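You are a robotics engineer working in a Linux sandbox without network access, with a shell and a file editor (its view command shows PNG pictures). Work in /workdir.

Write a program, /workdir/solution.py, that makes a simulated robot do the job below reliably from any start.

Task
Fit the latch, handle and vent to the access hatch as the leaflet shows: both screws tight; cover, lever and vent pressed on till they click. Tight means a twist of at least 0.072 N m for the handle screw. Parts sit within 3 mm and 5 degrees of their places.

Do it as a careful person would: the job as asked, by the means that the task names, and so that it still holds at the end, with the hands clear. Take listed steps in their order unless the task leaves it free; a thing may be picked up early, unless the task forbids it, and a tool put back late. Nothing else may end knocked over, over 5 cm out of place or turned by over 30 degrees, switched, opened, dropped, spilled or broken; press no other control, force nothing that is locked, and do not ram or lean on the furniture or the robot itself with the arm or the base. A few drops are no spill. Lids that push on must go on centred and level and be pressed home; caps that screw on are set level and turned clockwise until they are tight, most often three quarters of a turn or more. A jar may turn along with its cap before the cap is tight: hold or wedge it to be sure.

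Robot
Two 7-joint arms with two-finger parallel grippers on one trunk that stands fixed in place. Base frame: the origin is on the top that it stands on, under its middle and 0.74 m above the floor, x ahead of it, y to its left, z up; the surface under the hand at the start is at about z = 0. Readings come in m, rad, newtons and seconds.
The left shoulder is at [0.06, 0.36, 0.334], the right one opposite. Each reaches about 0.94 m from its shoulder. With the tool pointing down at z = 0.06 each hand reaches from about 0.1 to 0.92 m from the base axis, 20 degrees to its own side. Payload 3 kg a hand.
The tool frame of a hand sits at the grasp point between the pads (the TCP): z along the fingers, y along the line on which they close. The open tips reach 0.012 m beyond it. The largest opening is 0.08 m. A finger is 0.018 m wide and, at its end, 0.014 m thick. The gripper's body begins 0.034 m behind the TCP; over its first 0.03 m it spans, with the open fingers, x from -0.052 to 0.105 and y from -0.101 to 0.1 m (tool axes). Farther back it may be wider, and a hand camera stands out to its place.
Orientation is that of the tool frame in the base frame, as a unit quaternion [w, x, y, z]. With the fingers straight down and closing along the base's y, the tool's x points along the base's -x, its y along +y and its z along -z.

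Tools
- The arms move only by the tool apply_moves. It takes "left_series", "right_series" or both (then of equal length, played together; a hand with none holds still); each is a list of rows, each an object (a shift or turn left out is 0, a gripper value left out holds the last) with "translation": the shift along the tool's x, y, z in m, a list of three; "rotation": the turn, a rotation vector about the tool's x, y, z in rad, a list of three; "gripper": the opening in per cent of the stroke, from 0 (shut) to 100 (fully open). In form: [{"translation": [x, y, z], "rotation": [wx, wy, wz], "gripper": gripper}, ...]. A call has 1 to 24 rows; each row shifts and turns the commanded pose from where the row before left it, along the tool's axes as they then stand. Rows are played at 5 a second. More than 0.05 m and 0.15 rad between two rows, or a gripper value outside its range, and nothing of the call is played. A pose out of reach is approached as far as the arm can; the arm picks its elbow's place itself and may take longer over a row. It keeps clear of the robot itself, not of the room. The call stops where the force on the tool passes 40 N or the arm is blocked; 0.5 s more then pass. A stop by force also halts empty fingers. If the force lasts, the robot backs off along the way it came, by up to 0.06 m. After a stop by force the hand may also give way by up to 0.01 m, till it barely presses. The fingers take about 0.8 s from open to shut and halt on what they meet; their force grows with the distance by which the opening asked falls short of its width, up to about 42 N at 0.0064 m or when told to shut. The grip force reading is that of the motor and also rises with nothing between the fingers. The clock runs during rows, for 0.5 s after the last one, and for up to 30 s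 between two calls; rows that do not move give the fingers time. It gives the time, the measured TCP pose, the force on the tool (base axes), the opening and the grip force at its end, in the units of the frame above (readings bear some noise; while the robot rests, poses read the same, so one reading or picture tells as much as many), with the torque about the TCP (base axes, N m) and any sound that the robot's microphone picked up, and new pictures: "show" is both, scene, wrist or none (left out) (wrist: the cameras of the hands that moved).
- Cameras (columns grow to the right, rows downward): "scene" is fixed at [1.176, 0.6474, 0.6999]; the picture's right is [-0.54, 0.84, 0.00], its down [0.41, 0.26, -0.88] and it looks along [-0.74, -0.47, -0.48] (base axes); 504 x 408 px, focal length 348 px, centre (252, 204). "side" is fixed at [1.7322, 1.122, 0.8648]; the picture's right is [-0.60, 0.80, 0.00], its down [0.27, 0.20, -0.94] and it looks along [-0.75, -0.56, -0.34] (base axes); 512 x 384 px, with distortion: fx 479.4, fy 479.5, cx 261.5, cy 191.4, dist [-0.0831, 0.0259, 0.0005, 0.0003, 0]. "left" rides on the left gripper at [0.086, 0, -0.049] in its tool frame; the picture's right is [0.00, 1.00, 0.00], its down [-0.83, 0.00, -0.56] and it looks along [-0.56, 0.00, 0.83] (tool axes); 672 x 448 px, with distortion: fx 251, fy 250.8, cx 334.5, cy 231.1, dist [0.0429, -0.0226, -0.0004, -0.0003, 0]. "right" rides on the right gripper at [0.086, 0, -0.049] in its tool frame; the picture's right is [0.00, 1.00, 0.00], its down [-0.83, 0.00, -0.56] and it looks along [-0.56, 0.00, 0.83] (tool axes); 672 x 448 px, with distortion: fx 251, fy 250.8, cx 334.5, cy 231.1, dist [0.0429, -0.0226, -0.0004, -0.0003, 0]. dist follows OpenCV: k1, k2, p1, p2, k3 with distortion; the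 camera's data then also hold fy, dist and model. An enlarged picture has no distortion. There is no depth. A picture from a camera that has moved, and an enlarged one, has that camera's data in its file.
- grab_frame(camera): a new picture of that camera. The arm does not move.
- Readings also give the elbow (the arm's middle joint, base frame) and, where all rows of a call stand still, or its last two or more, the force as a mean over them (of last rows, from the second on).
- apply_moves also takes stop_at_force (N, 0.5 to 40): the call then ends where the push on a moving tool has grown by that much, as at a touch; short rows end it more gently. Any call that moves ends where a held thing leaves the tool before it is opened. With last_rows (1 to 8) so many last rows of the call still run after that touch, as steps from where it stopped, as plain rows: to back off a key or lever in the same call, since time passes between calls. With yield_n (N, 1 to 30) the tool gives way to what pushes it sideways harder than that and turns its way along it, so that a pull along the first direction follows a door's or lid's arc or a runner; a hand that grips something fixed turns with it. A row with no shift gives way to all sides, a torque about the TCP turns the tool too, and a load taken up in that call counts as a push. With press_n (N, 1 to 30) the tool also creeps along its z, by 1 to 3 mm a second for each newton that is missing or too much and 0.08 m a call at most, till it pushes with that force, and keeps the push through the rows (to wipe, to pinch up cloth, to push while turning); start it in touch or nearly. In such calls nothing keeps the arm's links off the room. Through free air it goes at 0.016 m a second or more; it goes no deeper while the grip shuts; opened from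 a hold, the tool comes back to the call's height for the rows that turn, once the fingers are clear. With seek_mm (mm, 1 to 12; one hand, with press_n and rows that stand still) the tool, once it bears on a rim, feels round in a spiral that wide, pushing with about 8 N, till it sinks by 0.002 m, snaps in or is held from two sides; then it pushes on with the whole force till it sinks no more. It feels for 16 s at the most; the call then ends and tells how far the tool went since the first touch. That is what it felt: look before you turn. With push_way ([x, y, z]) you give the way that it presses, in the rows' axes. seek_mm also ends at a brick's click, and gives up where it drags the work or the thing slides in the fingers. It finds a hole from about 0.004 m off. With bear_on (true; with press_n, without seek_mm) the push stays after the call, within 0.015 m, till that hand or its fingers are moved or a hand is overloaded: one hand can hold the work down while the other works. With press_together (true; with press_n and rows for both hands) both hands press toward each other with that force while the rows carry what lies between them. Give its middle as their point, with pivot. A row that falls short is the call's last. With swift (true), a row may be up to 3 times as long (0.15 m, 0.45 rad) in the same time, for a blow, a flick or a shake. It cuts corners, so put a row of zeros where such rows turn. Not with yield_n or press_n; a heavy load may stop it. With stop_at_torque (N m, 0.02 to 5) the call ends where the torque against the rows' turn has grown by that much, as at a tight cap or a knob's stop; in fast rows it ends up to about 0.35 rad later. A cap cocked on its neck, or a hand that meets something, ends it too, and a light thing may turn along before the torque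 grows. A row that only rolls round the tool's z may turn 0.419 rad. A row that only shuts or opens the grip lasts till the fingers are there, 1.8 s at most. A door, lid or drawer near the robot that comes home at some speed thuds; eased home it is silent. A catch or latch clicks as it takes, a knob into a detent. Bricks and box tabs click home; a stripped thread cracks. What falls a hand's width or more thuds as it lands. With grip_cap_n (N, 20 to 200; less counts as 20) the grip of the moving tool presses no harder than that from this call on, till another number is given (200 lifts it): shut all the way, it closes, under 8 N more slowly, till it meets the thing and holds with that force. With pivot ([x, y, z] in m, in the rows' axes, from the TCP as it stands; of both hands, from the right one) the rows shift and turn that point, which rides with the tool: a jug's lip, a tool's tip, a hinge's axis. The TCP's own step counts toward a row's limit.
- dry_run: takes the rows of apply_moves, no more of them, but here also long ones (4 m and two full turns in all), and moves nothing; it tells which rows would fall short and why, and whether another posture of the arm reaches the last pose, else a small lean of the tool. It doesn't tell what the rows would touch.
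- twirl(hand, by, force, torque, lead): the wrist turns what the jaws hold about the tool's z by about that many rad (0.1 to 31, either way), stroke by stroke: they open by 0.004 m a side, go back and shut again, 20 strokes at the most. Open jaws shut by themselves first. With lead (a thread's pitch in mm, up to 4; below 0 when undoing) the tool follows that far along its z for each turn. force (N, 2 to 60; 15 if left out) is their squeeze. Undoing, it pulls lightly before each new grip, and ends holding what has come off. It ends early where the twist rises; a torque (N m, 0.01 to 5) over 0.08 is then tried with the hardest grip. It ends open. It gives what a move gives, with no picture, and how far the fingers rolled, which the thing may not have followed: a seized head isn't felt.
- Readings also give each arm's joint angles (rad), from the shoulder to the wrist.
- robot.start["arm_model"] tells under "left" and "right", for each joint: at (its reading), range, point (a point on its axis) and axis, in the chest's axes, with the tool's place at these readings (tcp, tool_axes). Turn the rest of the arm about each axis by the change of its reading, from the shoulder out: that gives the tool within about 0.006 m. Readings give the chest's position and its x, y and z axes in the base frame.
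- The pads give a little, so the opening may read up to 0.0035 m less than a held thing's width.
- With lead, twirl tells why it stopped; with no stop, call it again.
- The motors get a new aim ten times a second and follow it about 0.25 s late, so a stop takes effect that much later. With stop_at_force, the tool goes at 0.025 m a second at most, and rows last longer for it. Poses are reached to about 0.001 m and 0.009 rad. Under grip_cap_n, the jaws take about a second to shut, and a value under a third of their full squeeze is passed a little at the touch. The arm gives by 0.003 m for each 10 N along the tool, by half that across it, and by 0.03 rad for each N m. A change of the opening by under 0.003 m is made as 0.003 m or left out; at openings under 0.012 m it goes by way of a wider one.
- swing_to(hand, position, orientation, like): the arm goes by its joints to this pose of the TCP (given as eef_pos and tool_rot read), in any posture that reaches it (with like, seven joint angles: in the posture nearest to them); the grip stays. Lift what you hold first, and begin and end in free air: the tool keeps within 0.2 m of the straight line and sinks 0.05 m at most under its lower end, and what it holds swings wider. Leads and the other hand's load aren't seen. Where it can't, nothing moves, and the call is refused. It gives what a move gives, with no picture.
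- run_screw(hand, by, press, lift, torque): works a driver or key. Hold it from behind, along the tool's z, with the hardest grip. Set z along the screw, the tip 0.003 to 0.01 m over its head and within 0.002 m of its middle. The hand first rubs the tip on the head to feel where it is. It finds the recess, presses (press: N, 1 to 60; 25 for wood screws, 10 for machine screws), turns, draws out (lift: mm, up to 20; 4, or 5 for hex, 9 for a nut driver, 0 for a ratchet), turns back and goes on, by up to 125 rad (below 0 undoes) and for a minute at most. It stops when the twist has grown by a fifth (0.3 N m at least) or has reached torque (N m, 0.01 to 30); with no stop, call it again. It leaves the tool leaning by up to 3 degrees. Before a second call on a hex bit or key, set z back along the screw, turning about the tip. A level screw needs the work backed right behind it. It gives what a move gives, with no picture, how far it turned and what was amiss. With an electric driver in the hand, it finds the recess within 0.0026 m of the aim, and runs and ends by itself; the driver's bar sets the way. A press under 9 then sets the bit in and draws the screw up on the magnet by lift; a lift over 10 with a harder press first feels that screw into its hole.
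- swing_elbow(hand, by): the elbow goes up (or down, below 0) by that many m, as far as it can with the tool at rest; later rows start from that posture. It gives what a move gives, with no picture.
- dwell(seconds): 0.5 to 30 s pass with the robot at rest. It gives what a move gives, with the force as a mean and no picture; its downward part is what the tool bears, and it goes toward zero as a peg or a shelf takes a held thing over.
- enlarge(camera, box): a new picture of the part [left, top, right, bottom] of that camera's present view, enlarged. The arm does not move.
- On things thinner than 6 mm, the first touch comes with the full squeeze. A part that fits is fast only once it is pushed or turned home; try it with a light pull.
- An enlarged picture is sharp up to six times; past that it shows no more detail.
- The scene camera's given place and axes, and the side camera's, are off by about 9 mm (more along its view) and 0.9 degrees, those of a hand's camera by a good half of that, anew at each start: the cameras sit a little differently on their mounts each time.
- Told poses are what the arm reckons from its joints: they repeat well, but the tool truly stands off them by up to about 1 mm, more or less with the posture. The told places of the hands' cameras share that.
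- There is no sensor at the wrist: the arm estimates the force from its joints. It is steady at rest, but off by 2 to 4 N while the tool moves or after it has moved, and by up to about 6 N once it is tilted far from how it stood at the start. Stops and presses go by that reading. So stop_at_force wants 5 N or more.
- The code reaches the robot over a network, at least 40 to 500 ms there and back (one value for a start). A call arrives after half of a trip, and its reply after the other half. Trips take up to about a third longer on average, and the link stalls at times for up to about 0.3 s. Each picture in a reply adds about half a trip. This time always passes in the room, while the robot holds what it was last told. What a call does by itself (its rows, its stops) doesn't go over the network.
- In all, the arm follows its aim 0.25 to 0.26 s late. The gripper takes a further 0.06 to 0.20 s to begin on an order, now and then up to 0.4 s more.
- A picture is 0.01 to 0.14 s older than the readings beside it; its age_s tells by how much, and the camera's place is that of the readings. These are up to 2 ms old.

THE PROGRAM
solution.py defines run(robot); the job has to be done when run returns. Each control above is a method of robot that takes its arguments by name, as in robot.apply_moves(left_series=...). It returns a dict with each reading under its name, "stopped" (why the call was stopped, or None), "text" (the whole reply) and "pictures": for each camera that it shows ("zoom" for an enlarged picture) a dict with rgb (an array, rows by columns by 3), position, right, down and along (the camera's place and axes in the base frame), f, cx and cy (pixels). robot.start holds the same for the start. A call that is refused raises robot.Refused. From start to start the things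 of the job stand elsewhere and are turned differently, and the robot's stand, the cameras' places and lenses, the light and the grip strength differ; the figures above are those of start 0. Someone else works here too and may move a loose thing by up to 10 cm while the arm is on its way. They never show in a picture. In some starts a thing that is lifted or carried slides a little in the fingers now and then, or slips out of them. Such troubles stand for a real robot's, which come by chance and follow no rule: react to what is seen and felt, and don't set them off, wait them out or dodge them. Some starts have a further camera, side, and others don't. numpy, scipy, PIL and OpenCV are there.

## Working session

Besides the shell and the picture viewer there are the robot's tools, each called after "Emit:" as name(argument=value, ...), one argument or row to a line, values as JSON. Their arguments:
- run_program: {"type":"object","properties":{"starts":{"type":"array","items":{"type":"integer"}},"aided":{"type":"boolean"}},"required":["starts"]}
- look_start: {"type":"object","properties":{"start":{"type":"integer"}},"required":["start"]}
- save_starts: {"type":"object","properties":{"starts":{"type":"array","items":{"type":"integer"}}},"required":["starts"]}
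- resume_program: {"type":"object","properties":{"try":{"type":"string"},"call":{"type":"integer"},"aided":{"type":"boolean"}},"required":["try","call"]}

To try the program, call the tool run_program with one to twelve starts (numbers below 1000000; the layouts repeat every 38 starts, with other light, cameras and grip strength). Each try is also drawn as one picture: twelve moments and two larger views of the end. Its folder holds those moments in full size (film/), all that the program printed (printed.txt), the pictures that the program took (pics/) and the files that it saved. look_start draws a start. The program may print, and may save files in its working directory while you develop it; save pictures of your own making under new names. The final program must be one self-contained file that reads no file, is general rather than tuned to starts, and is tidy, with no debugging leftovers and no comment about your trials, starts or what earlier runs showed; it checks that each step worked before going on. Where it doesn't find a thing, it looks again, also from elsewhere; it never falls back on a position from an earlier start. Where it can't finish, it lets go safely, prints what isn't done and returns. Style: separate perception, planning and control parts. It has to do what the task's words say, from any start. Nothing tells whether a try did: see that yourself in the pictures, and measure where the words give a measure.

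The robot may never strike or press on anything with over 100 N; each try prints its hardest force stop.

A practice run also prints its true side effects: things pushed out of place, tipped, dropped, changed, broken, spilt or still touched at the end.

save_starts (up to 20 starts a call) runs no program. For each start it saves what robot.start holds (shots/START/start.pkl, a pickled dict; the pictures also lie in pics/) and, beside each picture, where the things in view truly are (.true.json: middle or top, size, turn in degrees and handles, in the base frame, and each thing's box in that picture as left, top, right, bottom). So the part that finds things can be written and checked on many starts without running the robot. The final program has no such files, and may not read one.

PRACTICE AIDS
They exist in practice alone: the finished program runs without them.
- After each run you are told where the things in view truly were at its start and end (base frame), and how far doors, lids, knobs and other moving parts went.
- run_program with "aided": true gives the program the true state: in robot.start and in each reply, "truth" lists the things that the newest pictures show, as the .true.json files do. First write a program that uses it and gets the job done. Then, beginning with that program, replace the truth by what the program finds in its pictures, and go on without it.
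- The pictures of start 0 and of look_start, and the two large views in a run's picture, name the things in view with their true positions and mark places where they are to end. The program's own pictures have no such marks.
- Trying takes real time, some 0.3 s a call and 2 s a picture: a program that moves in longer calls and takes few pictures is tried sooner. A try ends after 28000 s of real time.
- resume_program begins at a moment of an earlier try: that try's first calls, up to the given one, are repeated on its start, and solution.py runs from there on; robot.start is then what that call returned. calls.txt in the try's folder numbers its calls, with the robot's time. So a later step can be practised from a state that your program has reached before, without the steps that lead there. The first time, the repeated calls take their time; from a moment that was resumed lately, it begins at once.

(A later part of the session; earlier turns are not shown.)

```bash
cd /workdir; wc -l src/*.py dev/*.py | tail -60; cat src/a_geometry.py src/b_models.py src/b_parts.py
```

```text
   120 src/a_geometry.py
    99 src/b_models.py
   162 src/b_parts.py
   242 src/c_perception.py
   296 src/c_search.py
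   108 src/d_kinematics.py
   243 src/e_planning.py
   204 src/f_choices.py
   107 src/g_control.py
    69 dev/base.py
    49 dev/collect.py
    32 dev/data.py
    90 dev/dims.py
    49 dev/exp.py
    29 dev/exp_a.py
    54 dev/h.py
    42 dev/lay.py
     5 dev/lib.py
    26 dev/rect.py
    17 dev/t1.py
    23 dev/t10.py
    19 dev/t11.py
    23 dev/t12.py
    14 dev/t13.py
     6 dev/t14.py
    19 dev/t15.py
    18 dev/t16.py
     8 dev/t17.py
    21 dev/t18.py
    14 dev/t19.py
     7 dev/t2.py
     5 dev/t20.py
    17 dev/t21.py
     9 dev/t3.py
    16 dev/t4.py
     7 dev/t5.py
     4 dev/t6.py
     8 dev/t7.py
     3 dev/t8.py
    23 dev/t9.py
    15 dev/vis.py
    78 dev/x.py
  2400 total
"""Fits the latch, handle and vent to the access hatch, in the order of the leaflet.

The file has five parts: geometry, models, perception, planning and control, followed by the job.
Lengths are in metres, angles in radians, and poses are 4 x 4 matrices.
"""
import collections
import functools
import itertools
import math

import cv2
import numpy as np
from scipy import ndimage
from scipy.sparse import csgraph
from scipy.spatial.transform import Rotation

MM = 0.001
DEG = math.pi / 180
EX, EY, EZ = np.eye(3)


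# ======================================================================================
# Geometry
# ======================================================================================

def unit(v):
    v = np.asarray(v, float)
    return v / np.maximum(np.linalg.norm(v, axis=-1, keepdims=True), 1e-12)


def skew(v):
    return np.array([[0, -v[2], v[1]], [v[2], 0, -v[0]], [-v[1], v[0], 0]])


def rotations(axis, angles):
    """Rotation matrices about one axis, for an array of angles."""
    k = skew(axis)
    angles = np.asarray(angles, float)[..., None, None]
    return np.eye(3) + np.sin(angles) * k + (1 - np.cos(angles)) * (k @ k)


def rotation_of(vector):
    angle = float(np.linalg.norm(vector))
    return rotations(np.asarray(vector) / angle, angle) if angle > 1e-12 else np.eye(3)


def vector_of(rotation):
    return Rotation.from_matrix(rotation).as_rotvec()


def frame(position=(0, 0, 0), rotation=None):
    pose = np.eye(4)
    pose[:3, 3] = position
    if rotation is not None:
        pose[:3, :3] = rotation
    return pose


def shift(x=0.0, y=0.0, z=0.0):
    return frame((x, y, z))


def turn(axis, angle):
    return frame(rotation=rotations(axis, angle))


def flat(x, y, z, yaw):
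    return frame((x, y, z), rotations(EZ, yaw))


def inverse(pose):
    return frame(-pose[:3, :3].T @ pose[:3, 3], pose[:3, :3].T)


def moved(pose, offset):
    """The pose shifted along the axes that it is given in."""
    return frame(pose[:3, 3] + offset, pose[:3, :3])


def apply(pose, points):
    return np.asarray(points, float) @ pose[:3, :3].T + pose[:3, 3]


def place_of(pose):
    return pose[:3, 3].copy()


def yaw_of(pose):
    return math.atan2(pose[1, 0], pose[0, 0])


def wrap(angle):
    return (angle + math.pi) % (2 * math.pi) - math.pi


def bearing(azimuth, slant):
    """The direction that leans from straight up toward the azimuth."""
    return np.array([math.sin(slant) * math.cos(azimuth), math.sin(slant) * math.sin(azimuth), math.cos(slant)])


def angle_between(a, b):
    return math.acos(float(np.clip(unit(a) @ unit(b), -1, 1)))


def difference(a, b):
    """Distance and angle between two poses."""
    cosine = (np.trace(a[:3, :3].T @ b[:3, :3]) - 1) / 2
    return float(np.linalg.norm(a[:3, 3] - b[:3, 3])), math.acos(float(np.clip(cosine, -1, 1)))


def blend(a, b, share):
    step = vector_of(a[:3, :3].T @ b[:3, :3]) * share
    return frame(a[:3, 3] + (b[:3, 3] - a[:3, 3]) * share, a[:3, :3] @ rotation_of(step))


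def axes_from(z, y):
    """The rotation whose z axis is z and whose y axis is as near to y as it can be."""
    z = unit(z)
    x = unit(np.cross(y, z))
    return np.column_stack([x, np.cross(z, x), z])


# ======================================================================================
# Models of the things (all sizes in this part are given in millimetres)
# ======================================================================================

class Shape:
    """A thing's solids, for clearance and hiding, and points along its edges, for matching pictures.

    An edge point has a tangent, the normals of the two faces that meet there, the radius to which
    the edge is rounded, and the direction in which the picture is known to be darker (or zeros).
    """

    def __init__(self, spacing=2.0):
        self.spacing = spacing * MM
        self.solids = []
        self.edges = np.zeros((0, 16))
        self.owners = []

    def add_edges(self, points, tangents, first, second, radius=0.0, darker=(0, 0, 0)):
        columns = [np.broadcast_to(c, points.shape) for c in (points, tangents, first, second, darker)]
        self.edges = np.vstack([self.edges, np.column_stack(columns + [np.full(len(points), radius)])])
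        self.owners += [len(self.solids) - 1] * len(points)

    def add_line(self, a, b, first, second, radius=0.0, darker=(0, 0, 0)):
        count = max(2, round(np.linalg.norm(b - a) / self.spacing))
        points = a + np.outer((np.arange(count) + 0.5) / count, b - a)
        self.add_edges(points, unit(b - a), first, second, radius, darker)

    def circle(self, pose, radius):
        count = max(12, round(2 * math.pi * radius / self.spacing))
        outward = rotations(EZ, np.arange(count) * 2 * math.pi / count)[:, :, 0] @ pose[:3, :3].T
        return pose[:3, 3] + radius * outward, np.cross(pose[:3, 2], outward), outward

    def box(self, xs, ys, zs, radius=0.0, drawn=True, rotation=None):
        low, high = np.array([xs, ys, zs]).T * MM
        pose, half = frame((low + high) / 2, rotation), (high - low) / 2
        self.solids.append((False, pose, half))
        core = half - radius * MM
        for i, j, k in ((0, 1, 2), (1, 2, 0), (2, 0, 1)) if drawn else ():
            for first, second in itertools.product((pose[:3, j], -pose[:3, j]), (pose[:3, k], -pose[:3, k])):
                middle, along = pose[:3, 3] + first * core[j] + second * core[k], pose[:3, i] * core[i]
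                self.add_line(middle - along, middle + along, first, second, radius * MM)
        return self

    def cylinder(self, diameter, zs, centre=(0, 0), radius=0.0, rims=(-1, 1), drawn=True):
        size, half = diameter * MM / 2, (zs[1] - zs[0]) * MM / 2
        pose = shift(centre[0] * MM, centre[1] * MM, (zs[0] + zs[1]) * MM / 2)
        self.solids.append((True, pose, np.array([size, size, half])))
        if drawn:
            along = EZ * (half - radius * MM)
            for end in rims:
                points, tangents, outward = self.circle(moved(pose, end * along), size - radius * MM)
                self.add_edges(points, tangents, outward, end * EZ, radius * MM)
            for first, second in itertools.product((EX, -EX), (EY, -EY)):
                self.add_line(pose[:3, 3] - along, pose[:3, 3] + along, first, second, size)
        return self

    def ring(self, centre, diameter, up=1, dark=1):
        """A circle on a level face; dark is 1 where it is darker inside, -1 where outside."""
        points, tangents, outward = self.circle(frame(np.array(centre) * MM), diameter * MM / 2)
        self.add_edges(points, tangents, up * EZ, up * EZ, darker=-dark * outward)
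        return self

    def square(self, centre, size, normal=EZ, dark=1):
        axes = axes_from(normal, EY if abs(normal[2]) else EZ)
        centre, (u, v) = np.array(centre) * MM, (axes[:, :2] * np.array(size) * MM / 2).T
        for out, along in ((u, v), (-u, v), (v, u), (-v, u)):
            self.add_line(centre + out - along, centre + out + along, normal, normal, darker=-dark * unit(out))
        return self

    def finish(self):
        """Drops the edges that lie inside or against another solid."""
        points, _, first, second, _, radius = self.columns()
        surface = points + unit(first + second) * (radius[:, None] + 0.2 * MM)
        buried = np.zeros(len(points), bool)
        for index, (is_round, pose, half) in enumerate(self.solids):
            buried |= is_inside(is_round, half, apply(inverse(pose), surface)) & (np.array(self.owners) != index)
        self.edges = self.edges[~buried | np.all(first == second, 1)]
        return self

    def columns(self):
        e = self.edges
        return e[:, 0:3], e[:, 3:6], e[:, 6:9], e[:, 9:12], e[:, 12:15], e[:, 15]

    def placed(self, pose):
        return [(is_round, pose @ own, half) for is_round, own, half in self.solids]

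    def corners(self):
        """Points that span the thing's convex hull."""
        signs = np.array(list(itertools.product((-1, 1), repeat=3)))
        rim = rotations(EZ, np.arange(16) * math.pi / 8)[:, :, 0]
        return np.vstack([apply(pose, (np.vstack([rim + EZ, rim - EZ]) if is_round else signs) * half)
                          for is_round, pose, half in self.solids])


def is_inside(is_round, half, points):
    inside = np.all(np.abs(points) <= half, -1)
    return inside & (np.hypot(points[..., 0], points[..., 1]) <= half[0]) if is_round else inside


class Kind:
    """A sort of part: its shape, its symmetries, where it can be pinched and how it can lie.

    A pinch is a point, the line along which the fingers close, the width there, and how far
    the tips have to reach past the point for a safe hold (below zero they may stay short of it).
    A round part is the same after any turn about its z axis.
    """

    def __init__(self, name, shape, pinches=(), turns=1, is_round=False, ups=(EZ,), others=()):
        self.name, self.shape, self.is_round = name, shape.finish(), is_round
        self.pinches = [(np.array(point) * MM, axis, width * MM, past * MM) for point, axis, width, past in pinches]
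        self.turns, turns = turns, 24 if is_round else turns
        self.symmetries = [other @ turn(EZ, 2 * math.pi * i / turns) for other in (np.eye(4), *others)
                           for i in range(turns)]
        self.corners = shape.corners()
        self.middle = (self.corners.min(0) + self.corners.max(0)) / 2
        self.radius = np.linalg.norm(self.corners - self.middle, axis=1).max()
        self.ups = [unit(up) for up in ups]

    def lying(self, up, x, y, yaw, level=0.0):
        """The pose in which the part rests on a level top with that side up and its middle over x, y."""
        rotation = rotations(EZ, yaw) @ axes_from(up, EY if abs(up[1]) < 0.9 else EZ).T
        middle = rotation @ self.middle
        return frame((x - middle[0], y - middle[1], level - (self.corners @ up).min()), rotation)


HATCH_TOP = 55 * MM
SPINDLE_AXIS = shift(-62 * MM, 38 * MM)
VENT_AXIS = shift(62 * MM, -22 * MM)
SCREW_PITCH = 19.5 * MM


def hatch_shape():
    shape = Shape(3).box((-125, 125), (-95, 95), (15, 55))
    shape.square((-62, 38, 55), (53.4, 53.4)).ring((-62, 38, 52.5), 25.2).ring((62, -22, 55), 45)
    shape.ring((-81.5, 38, 52.5), 5.6).ring((-42.5, 38, 52.5), 5.6).square((-62, 95, 33), (21.6, 20), EY)
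    for xs in ((-109, -43), (43, 109)):
        shape.box(xs, (-104, -95), (15, 57), drawn=False)
    return shape.box((-123, 123), (-93, 93), (0, 15), drawn=False)


def latch_shape():
    shape = Shape(1.5).box((-10, 10), (-19, 57.3), (0, 18.4)).box((-28, 28), (57.3, 60.3), (0, 18.4), 0.3)
    shape.box((-7, 7), (58.3, 71), (2.7, 15.7), 2.3)
    return shape.square((0, 0, 18.4), (9.6, 9.6)).square((0, 0, 0), (9.6, 9.6), -EZ)


def plate_shape():
    shape = Shape(1.5).box((-26, 26), (-26, 26), (0, 9.8))
    for z, up in ((9.8, 1), (0, -1)):
        shape.ring((0, 0, z), 13.2, up).ring((-19.5, 0, z), 6, up).ring((19.5, 0, z), 6, up)
    return shape


def vent_shape():
    shape = Shape(2).cylinder(58, (12, 20.7)).cylinder(43, (0, 12))
    for index, diameter in enumerate((46, 40, 34, 28, 22, 16, 10, 5)):
        shape.ring((0, 0, 20.7), diameter, dark=(-1) ** index)
    return shape


def cover_shape():
    return Shape(1.5).box((-29.5, 29.5), (-29.5, 29.5), (0, 14.8), 0.4).ring((0, 0, 14.8), 15)


def cassette_shape():
    return Shape(1.2).cylinder(24, (0, 9.5)).ring((0, 0, 9.5), 15).ring((0, 0, 0), 15, -1)


def screw_shape():
    return Shape(0.8).cylinder(9.3, (0, 3.6), radius=0.8).cylinder(4.7, (-22, 0), radius=0.9, rims=(-1,))


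def lever_shape():
    shape = Shape(2).cylinder(20, (1.2, 42.8)).cylinder(16, (0, 44.8), drawn=False)
    shape.ring((0, 0, 44.8), 16, dark=0).ring((0, 0, 0), 18, -1, 0).square((0, 0, 0), (8.8, 8.8), -EZ)
    shape.box((0, 111.6), (-9, 9), (30.2, 43.3), 3.2)
    for side in (1, -1):
        shape.square((59.6, 0, 36.75 + 6.55 * side), (99.2, 13.2), side * EZ, 0)
        shape.square((59.6, 9 * side, 36.75), (99.2, 8.3), side * EY, 0)
    return shape


def driver_shape():
    """Its origin is the tip of the bit."""
    shape = Shape(3).box((-20.7, 20.7), (-20.7, 20.7), (109, 220), 5).cylinder(27, (86, 110), rims=())
    return shape.cylinder(6.9, (0, 87), rims=()).box((-5, 5), (-20, 26), (97, 107), drawn=False)


HATCH = Kind("hatch", hatch_shape())
LATCH = Kind("latch", latch_shape(), [((0, 43, 9.2), EX, 20, -4.5), ((0, 25, 9.2), EZ, 18.4, -4.5),
                                      ((0, 26, 9.2), EX, 20, -4.5)],
             ups=(EZ, -EZ, (0.972, -0.236, 0), (-0.972, -0.236, 0)))
SPINDLE = Kind("spindle", Shape(1.5).box((-4, 4), (-4, 4), (-36, 36), 0.5),
               [((0, 0, 27), EY, 8, 2), ((0, 0, 0), EY, 8, 1)], turns=4, ups=(EX,), others=[turn(EX, math.pi)])
CASSETTE = Kind("cassette", cassette_shape(), [((0, 0, 4.75), EY, 24, -0.5), ((0, 0, 4.75), EZ, 9.5, 0)],
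                is_round=True, ups=(EZ, EX), others=[shift(z=9.5 * MM) @ turn(EX, math.pi)])
PLATE = Kind("plate", plate_shape(), [((0, 0, 4.9), EY, 52, -1.5), ((0, 0, 4.9), EX, 52, -1.5)], turns=2,
             ups=(EZ, -EZ, EX, EY))
SCREW = Kind("screw", screw_shape(), [((0, 0, 1.8), EY, 9.3, 2.5), ((0, 0, -9.2), EZ, 25.6, 1.5),
                                      ((0, 0, -12), EY, 4.7, 1.5)], is_round=True, ups=((0.994, 0, -0.108),))
COVER = Kind("cover", cover_shape(), [((0, 0, 7.4), EY, 59, -3.5)], turns=4, ups=(EZ, -EZ, EX))
LEVER = Kind("lever", lever_shape(), [((38, 0, 36.75), EY, 18, -1.5), ((0, 0, 10), EX, 20, 2),
                                      ((38, 0, 36.75), EZ, 13.1, -3), ((0, 0, 18), EY, 20, 2)], ups=(EY, -EY, -EZ))
VENT = Kind("vent", vent_shape(), [((0, 0, 16.3), EY, 58, -0.5)], is_round=True, ups=(EZ, -EZ))
DRIVER = Kind("driver", driver_shape(), [((0, 0, 192), EY, 41.4, 9), ((0, 0, 192), EX, 41.4, 9)])


def holders_shape():
    """The blocks that hold driver, spindle and lever. The origin is on the bench under the driver."""
    shape = Shape(2.5).box((-52.7, 52.7), (-35, 35), (0, 70)).ring((0, 0, 70), 11)
    shape.box((-45, 71), (101.3, 141.3), (0, 20)).ring((-32, 121.3, 20), 12.5)
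    shape.ring((10, 121.3, 20), 6.5).ring((52, 121.3, 20), 6.5)
    shape.box((-25, 94), (188.2, 217.8), (0, 12), 2.5).box((82.3, 94), (188.2, 217.8), (9, 42), 2.5)
    return shape.box((-14.4, -6.6), (199, 206.8), (12, 28), 0.5).finish()


def leaflet_shape():
    """The leaflet on its stand, seen from the same origin as the holders."""
    shape = Shape().box((18, 452), (-330, -100), (58, 74), drawn=False)
    for xs in ((24, 62), (406, 444)):
        shape.box(xs, (-330, -115), (0, 60), drawn=False)
    return shape.box((21, 449), (-373, -43), (195, 211), drawn=False, rotation=rotations(EX, -54 * DEG))


def surroundings_shape():
    """The bench, and with room to spare what stands beside the work."""
    shape = Shape().box((-900, 1500), (-900, 900), (-100, 0), drawn=False)
    shape.box((10, 462), (-560, -285), (0, 350), drawn=False)
    return shape.box((575, 1100), (-900, -80), (0, 900), drawn=False).box((600, 1100), (-80, 270), (0, 60), drawn=False)


def landmarks_shape():
    """What shows the bench from afar: the holders, the driver in its holder and the leaflet."""
    shape, page = holders_shape(), Shape(12).box((26, 446), (-353, -47), (196, 200), rotation=rotations(EX, -54 * DEG))
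    shape.edges = np.vstack([shape.edges, DRIVER.shape.edges, page.edges])
    shape.solids += DRIVER.shape.solids + page.solids
    return shape


HOLDERS = holders_shape()
LANDMARKS = landmarks_shape()
LEAFLET = leaflet_shape()
SURROUNDINGS = surroundings_shape()
DRIVER_IN_HOLDER = shift(z=6 * MM)
SPINDLE_IN_HOLDER = shift(-32 * MM, 121.3 * MM, 40 * MM)


def hand_shape(opening):
    """The gripper in the tool frame. The first four solids are the pads."""
    shape, half = Shape(), opening / MM / 2
    for x, zs, ys in ((6, (-6, 12), (0, 14)), (9, (-6, 9), (0, 14)),
                      (10, (-14, -6), (3, 20)), (10.5, (-34, -14), (8, 26))):
        for side in (-1, 1):
            shape.box((-x, x), sorted(side * (half + y) for y in ys), zs, drawn=False)
    for xs, y, zs in (((-22, 22), 103, (-64, -34)), ((-32, 32), 104, (-104, -56)), ((-53, -28), 18, (-84, -43)),
                      ((28, 72), 8, (-104, -68)), ((-46, 46), 100, (-152, -104))):
        shape.box(xs, (-y, y), zs, drawn=False)
    shape.box((73, 98), (-18, 18), (-80, -52), drawn=False, rotation=rotations(EY, -34 * DEG))
    return shape.cylinder(96, (-200, -152), drawn=False)
```

```bash
cd /workdir; cat src/d_kinematics.py src/e_planning.py
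```

```text
# ======================================================================================
# Planning: the arms
# ======================================================================================

def angle_about(axis, a, b):
    """The turn about an axis that takes the vectors a to the vectors b."""
    return np.arctan2(np.cross(a, b) @ axis, np.sum(a * b, -1) - (a @ axis) * (b @ axis))


def angles_about_two(first, second, a, b):
    """Both ways to take a to b by a turn about the second axis and then one about the first.

    The axes are at right angles. Each way comes with the mask of the rows for which it exists.
    """
    along_first, along_second = b @ first, a @ second
    rest = np.sum(a * a, -1) - along_first ** 2 - along_second ** 2
    across = np.sqrt(np.maximum(rest, 0))[:, None] * np.cross(first, second)
    middle = along_first[:, None] * first + along_second[:, None] * second
    return [(angle_about(first, c, b), angle_about(second, a, c), rest > 0)
            for c in (middle + across, middle - across)]


class Arm:
    """Kinematics of one arm, with its links as rows of spheres."""

    def __init__(self, start, side):
        model = start["arm_model"][side]
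        chest = frame(start["chest position"], np.array(start["chest axes"]).T)
        self.side = side
        self.low, self.high = np.array(model["range"]).T
        self.axes = unit(np.array(model["axis"]) @ chest[:3, :3].T)
        self.points = apply(chest, model["point"])
        self.tool = chest @ frame(model["tcp"], Rotation.from_matrix(np.array(model["tool_axes"]).T).as_matrix())
        straight = self.links(-np.array([model["at"]]))[0]
        self.axes = np.array([straight[i + 1, :3, :3] @ self.axes[i] for i in range(7)])
        self.points = np.array([apply(straight[i + 1], self.points[i]) for i in range(7)])
        self.tool = straight[7] @ self.tool
        self.shoulder, self.elbow, self.wrist = shoulder, elbow, wrist = self.points[[1, 3, 5]]
        upper, fore, across = self.axes[2], self.axes[4], self.axes[3]
        flange = apply(self.tool, (0, 0, -0.21))
        spheres = ([(0, shoulder - EZ * d, 0.085) for d in (0.1, 0.2, 0.28)]
                   + [(1, shoulder + self.axes[1] * d, 0.07) for d in (-0.06, 0.06)]
                   + [(2, shoulder + upper * np.sign(upper @ (elbow - shoulder)) * d, 0.068) for d in (0.1, 0.17, 0.24)]
                   + [(3, elbow + across * d, 0.062) for d in (-0.055, 0.055)]
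                   + [(5, wrist - fore * np.sign(fore @ (wrist - elbow)) * d, 0.066) for d in (0.3, 0.23, 0.16)]
                   + [(5, wrist - fore * np.sign(fore @ (wrist - elbow)) * d + self.axes[5] * side, 0.056)
                      for d in (0.09, 0) for side in (-0.07, 0, 0.07)]
                   + [(6, flange + self.tool[:3, 2] * d, 0.052) for d in (-0.035, 0.01)])
        self.sphere_links = np.array([link for link, _, _ in spheres])
        self.sphere_points = np.array([[*point, 1] for _, point, _ in spheres])
        self.radii = np.array([radius for _, _, radius in spheres])

    def links(self, joints):
        """For each posture, the motions of the foot and the seven links from the zero posture."""
        poses = np.tile(np.eye(4), (len(joints), 8, 1, 1))
        for i in range(7):
            step = np.tile(np.eye(4), (len(joints), 1, 1))
            step[:, :3, :3] = rotations(self.axes[i], joints[:, i])
            step[:, :3, 3] = self.points[i] - step[:, :3, :3] @ self.points[i]
            poses[:, i + 1] = poses[:, i] @ step
        return poses

    def forward(self, joints):
        return self.links(np.array([joints]))[0, 7] @ self.tool

    def postures(self, pose, last=None):
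        """The elbow-bent postures within the joint ranges that put the tool at the pose."""
        if last is None:
            last = np.arange(self.low[6] + 0.03, self.high[6], 0.06)
        motion = pose @ inverse(self.tool)
        seen = apply(inverse(motion), self.shoulder) - self.points[6]
        seen = rotations(self.axes[6], last) @ seen + self.points[6] - self.wrist
        upper, fore = self.shoulder - self.elbow, self.wrist - self.elbow
        cosine = (upper @ upper + fore @ fore - np.sum(seen ** 2, -1)) / (
            2 * np.linalg.norm(upper) * np.linalg.norm(fore))
        reached = np.abs(cosine) < 1
        last, seen = last[reached], seen[reached]
        bend = wrap(angle_about(self.axes[3], fore, upper) - np.arccos(cosine[reached]))
        found = [np.zeros((0, 7))]
        wanted = rotations(self.axes[3], -bend) @ upper - fore
        for fifth, sixth, exists in angles_about_two(self.axes[4], self.axes[5], seen, wanted):
            below = (rotations(self.axes[3], bend) @ rotations(self.axes[4], fifth)
                     @ rotations(self.axes[5], sixth) @ rotations(self.axes[6], last))
            above = motion[:3, :3] @ below.transpose(0, 2, 1)
            along = np.tile(self.axes[2], (len(last), 1))
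            for first, second, _ in angles_about_two(self.axes[0], self.axes[1], along, above @ self.axes[2]):
                rest = rotations(self.axes[1], -second) @ rotations(self.axes[0], -first) @ above
                third = angle_about(self.axes[2], self.axes[1], rest @ self.axes[1])
                found.append(np.column_stack([first, second, third, bend, fifth, sixth, last])[exists])
        found = np.vstack(found)
        return found[np.all((found > self.low) & (found < self.high), 1)]

    def spheres(self, links):
        """The centres of the spheres that wrap the arm, for each posture."""
        return np.einsum("nkij,kj->nki", links[:, self.sphere_links, :3], self.sphere_points)

    def slack(self, joints):
        """How far the postures are from the ends of the joint ranges."""
        return np.minimum(joints - self.low, self.high - joints).min(-1)

    def strain(self, joints):
        """A cost for postures near the ends of the ranges, stretched out or twisted round."""
        near_end = np.maximum(0.45 - self.slack(joints), 0) / 0.45
        stretched = np.maximum(1.0 - joints[:, 3], 0)
        twisted_round = np.maximum(np.abs(joints[:, [2, 4]]) - 1.4, 0).sum(1) + 3 * np.maximum(0.1 - joints[:, 5], 0)
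        return 1.2 * near_end ** 2 + 2 * stretched + twisted_round + 0.1 * np.abs(joints[:, [2, 4]]).sum(1)


# ======================================================================================
# Planning: clearance and routes
# ======================================================================================

class Trouble(Exception):
    """A step did not work as it was planned."""


class Thing:
    """A part with its last known pose, which is None while it is lost or held."""

    def __init__(self, name, kind, pose=None):
        self.name, self.kind, self.pose = name, kind, pose
        self.fitted = False

    @property
    def middle(self):
        return apply(self.pose, self.kind.middle)


class World:
    """What is known about the room."""

    MAST = (False, shift(-0.03, 0, 0.5), np.array([0.11, 0.07, 0.5]))
    UNSEEN = (False, shift(0.85, 0, 0), np.array([0.65, 1.2, 0.37]))
    BENCH_TOP = np.array([[-0.2, -0.1], [0.57, 0.27]])

    def __init__(self):
        self.bench = None
        self.things = []
        self.arms = {}

    def shapes(self, without=()):
        """The holders and the things, each with its pose."""
        fixed = [] if self.bench is None else [(HOLDERS, self.bench), (LEAFLET, self.bench)]
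        return fixed + [(t.kind.shape, t.pose) for t in self.things if t.pose is not None and t not in without]

    def solids(self, without=()):
        return [solid for shape, pose in self.shapes(without) for solid in shape.placed(pose)]

    def obstacles(self, side, without=()):
        fixed = [self.UNSEEN] if self.bench is None else SURROUNDINGS.placed(self.bench)
        others = [solid for other, solids in self.arms.items() if other != side for solid in solids]
        return Solids(fixed + [self.MAST] + others + self.solids(without))

    def overhang(self, points):
        """How far points lie beyond the edge of the bench."""
        local = apply(inverse(self.bench), points)[..., :2]
        return np.maximum(self.BENCH_TOP[0] - local, local - self.BENCH_TOP[1]).max(-1)


class Solids:
    """Boxes and cylinders, with the distances of other things from them."""

    def __init__(self, placed):
        self.round, self.poses, self.halves = (np.array(column) for column in zip(*placed))
        self.spans = self.extents(slice(None), self.poses[:, :3, :3])

    def distances(self, points):
        axes = self.poses[:, :3, :3]
        local = points @ np.hstack(list(axes)) - np.einsum("oj,oji->oi", self.poses[:, :3, 3], axes).ravel()
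        local = np.abs(local).reshape(points.shape[:-1] + (-1, 3))
        local[..., self.round, 0] = np.hypot(local[..., self.round, 0], local[..., self.round, 1])
        local[..., self.round, 1] = 0
        beyond = local - self.halves
        return np.linalg.norm(np.maximum(beyond, 0), axis=-1) + np.minimum(beyond.max(-1), 0)

    def extents(self, index, axes):
        """How far solids reach along axes that are given in their own frames."""
        sizes = np.abs(axes) * self.halves[index, None]
        return sizes[..., 2] + np.where(self.round[index, None], np.hypot(sizes[..., 0], sizes[..., 1]),
                                        sizes[..., 0] + sizes[..., 1])

    def gaps(self, others, poses, far=0.03, enough=-np.inf):
        """For each pose of the other solids and each of these, at least how far it is from all of ours.

        A pose is not looked at further once one of its gaps is found to be under enough.
        """
        placed = np.asarray(poses)[:, None] @ others.poses
        centres, spans = placed[..., :3, 3], others.extents(slice(None), placed[..., :3, :3])
        gaps = np.full(placed.shape[:2], far)
        for o, pose in enumerate(self.poses):
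            offsets = centres - pose[:3, 3]
            n, k = np.nonzero(np.all(np.abs(offsets) - spans - self.spans[o] < gaps[..., None], -1)
                              & (gaps.min(1, keepdims=True) >= enough))
            if not len(n):
                continue
            theirs, offset = placed[n, k, :3, :3].transpose(0, 2, 1) @ pose[:3, :3], offsets[n, k] @ pose[:3, :3]
            apart = np.full(len(n), -np.inf)
            for axes_of in (self.face_axes, self.edge_axes):
                near = np.nonzero(apart < gaps[n, k])[0]
                if len(near):
                    axes = axes_of(theirs[near], offset[near])
                    along = np.abs(axes @ offset[near, :, None])[..., 0] - self.extents([o], axes)
                    along -= others.extents(k[near], axes @ theirs[near].transpose(0, 2, 1))
                    apart[near] = np.maximum(apart[near], along.max(1))
            gaps[n, k] = np.minimum(gaps[n, k], apart)
        return gaps

    @staticmethod
    def face_axes(theirs, offset):
        radial = unit(offset[:, None] * (1, 1, 0) + 1e-7)
        return np.concatenate([np.broadcast_to(np.eye(3), theirs.shape), theirs, radial], 1)

    @staticmethod
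    def edge_axes(theirs, _):
        return unit(np.concatenate([theirs @ skew(axis) for axis in np.eye(3)], 1) + 1e-7)


@functools.lru_cache(maxsize=None)
def hand_solids(millimetres):
    return Solids(hand_shape(millimetres * MM).solids)


class Space:
    """The room that one arm has, with its fingers at some opening and maybe a load between them.

    A load is a kind and its pose in the tool frame.
    """

    BODY_MARGIN = np.where(np.arange(len(hand_shape(0).solids)) < 8, 0, 2 * MM)
    ARM_MARGIN = 8 * MM
    FREE = 12 * MM

    def __init__(self, world, arm, opening, load=None, without=()):
        self.world, self.arm, self.load = world, arm, load
        self.obstacles = world.obstacles(arm.side, without)
        self.hand = hand_solids(round(opening / MM))
        self.carried = None if load is None else Solids(load[0].shape.placed(load[1]))

    def hand_gaps(self, poses):
        return (self.obstacles.gaps(self.hand, poses) - self.BODY_MARGIN).min(1)

    def gaps(self, poses):
        gaps = self.hand_gaps(poses)
        return gaps if self.load is None else np.minimum(gaps, self.obstacles.gaps(self.carried, poses).min(1))

    def arm_gaps(self, joints):
        """The clearance of the links from the room, and of forearm and hand from the arm's own foot."""
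        arm, links = self.arm, self.arm.links(joints)
        centres, tools = arm.spheres(links), links[:, 7] @ arm.tool
        moving, lower, outer = arm.sphere_links >= 2, arm.sphere_links <= 2, arm.sphere_links >= 5
        room = self.obstacles.distances(centres[:, moving]).min(-1) - arm.radii[moving]
        own = (np.linalg.norm(centres[:, outer, None] - centres[:, None, arm.sphere_links <= 1], axis=-1)
               - arm.radii[outer, None] - arm.radii[arm.sphere_links <= 1])
        in_tool = (centres[:, lower] - tools[:, None, :3, 3]) @ tools[:, :3, :3]
        hand = self.hand.distances(in_tool).min(-1) - arm.radii[lower]
        return np.min([room.min(1), own.min((1, 2)), hand.min(1)], 0) - self.ARM_MARGIN

    def postures(self, *poses):
        """Postures at the first pose from which the arm can glide through the others, and their costs."""
        later = None
        for index, pose in reversed(list(enumerate(poses))):
            joints = self.arm.postures(pose)
            joints = joints[self.arm.slack(joints) > 0.04]
            joints = joints[self.arm_gaps(joints) > 0] if len(joints) else joints
            costs = self.arm.strain(joints)
            if later is not None and len(joints):
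                distance, angle = difference(pose, poses[index + 1])
                steps = np.abs(joints[:, None] - later[0]).max(-1)
                costs = np.maximum(costs, np.where(steps < 0.2 + 6 * distance + 1.5 * angle, later[1], np.inf).min(1))
            later = joints[costs < np.inf], costs[costs < np.inf]
            if not len(later[0]):
                break
        return later

    def best_posture(self, now, *poses):
        """The best of these postures for an arm that comes from the given one, and its cost."""
        joints, costs = self.postures(*poses)
        if not len(joints):
            return None, np.inf
        costs = costs + 0.3 * np.abs(joints - now).max(1) + 0.1 * np.linalg.norm(joints - now, axis=1)
        return joints[np.argmin(costs)], costs.min()

    def lifted(self, pose, least=0.0):
        """The pose raised till the hand is in free air, or None."""
        poses = np.array([moved(pose, EZ * height) for height in np.arange(least, least + 0.24, 0.01)])
        free = np.nonzero(self.gaps(poses) > self.FREE + 4 * MM)[0]
        return poses[free[0]] if len(free) else None

    def can_swing(self, a, b):
        shares = np.linspace(0, 1, 3 + int(np.abs(b - a).sum() / 0.06))
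        joints = a + shares[:, None] * (b - a)
        tools = self.arm.links(joints)[:, 7] @ self.arm.tool
        places = tools[:, :3, 3]
        line = places[0] + shares[:, None] * (places[-1] - places[0])
        if np.linalg.norm(places - line, axis=1).max() > 0.16 or places[:, 2].min() < line[:, 2].min() - 0.04:
            return False
        if self.load is not None:
            overhang, leans = self.world.overhang(places), np.arccos(-tools[:, 2, 2].clip(-1, 1))
            if overhang.max() > max(overhang[[0, -1]].max() + 5 * MM, -0.04):
                return False
            if leans.max() > leans[[0, -1]].max() + 25 * DEG:
                return False
        for gaps, wanted in ((self.gaps(tools), self.FREE), (self.arm_gaps(joints), 0)):
            if gaps.min() < min(wanted, gaps[0] - 1 * MM):
                return False
        return True

    def stops_between(self, a, b, random):
        """Postures that a route may pass through, in ever wider batches."""
        ends = [self.arm.forward(a), self.arm.forward(b)]
        for wide in (0, 0, 0.5, 1, 1, 1.5, 1.5):
            batch = []
            for share, height in itertools.product((0, 0.25, 0.5, 0.75, 1), (0.04, 0.12)):
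                near = np.clip(a + share * (b - a) + random.normal(0, 0.5 * wide, 7), self.arm.low, self.arm.high)
                pose = self.arm.forward(near)
                pose[:3, 3] = blend(*ends, share)[:3, 3] + random.normal(0, 0.01 + 0.05 * wide, 3)
                pose[2, 3] = max(pose[2, 3], 0.05) + height * (1 + wide)
                pose = self.lifted(pose)
                joints = [] if pose is None else self.postures(pose)[0]
                if len(joints):
                    batch.append(joints[np.argmin(np.linalg.norm(joints - near, axis=1))])
            yield batch

    def route(self, a, b):
        """The postures to swing through from a to b, or None."""
        if self.can_swing(a, b):
            return [b]
        nodes, checked = [a, b], {(0, 1): False}
        for batch in self.stops_between(a, b, np.random.default_rng(1)):
            nodes += batch
            heights = np.array([self.arm.forward(node)[2, 3] for node in nodes])
            costs = 0.8 + 1.35 * np.abs(np.array(nodes)[:, None] - nodes).max(-1) + 2 * heights
            while True:
                for edge, passable in checked.items():
                    costs[edge] = costs[edge] if passable else np.inf
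                before = csgraph.dijkstra(costs, indices=0, return_predecessors=True)[1]
                if before[1] < 0:
                    break
                chain = [1]
                while chain[0]:
                    chain.insert(0, before[chain[0]])
                for i, j in zip(chain, chain[1:]):
                    if (i, j) not in checked:
                        checked[i, j] = self.can_swing(nodes[i], nodes[j])
                    if not checked[i, j]:
                        break
                else:
                    return [nodes[i] for i in chain[1:]]
        return None
```

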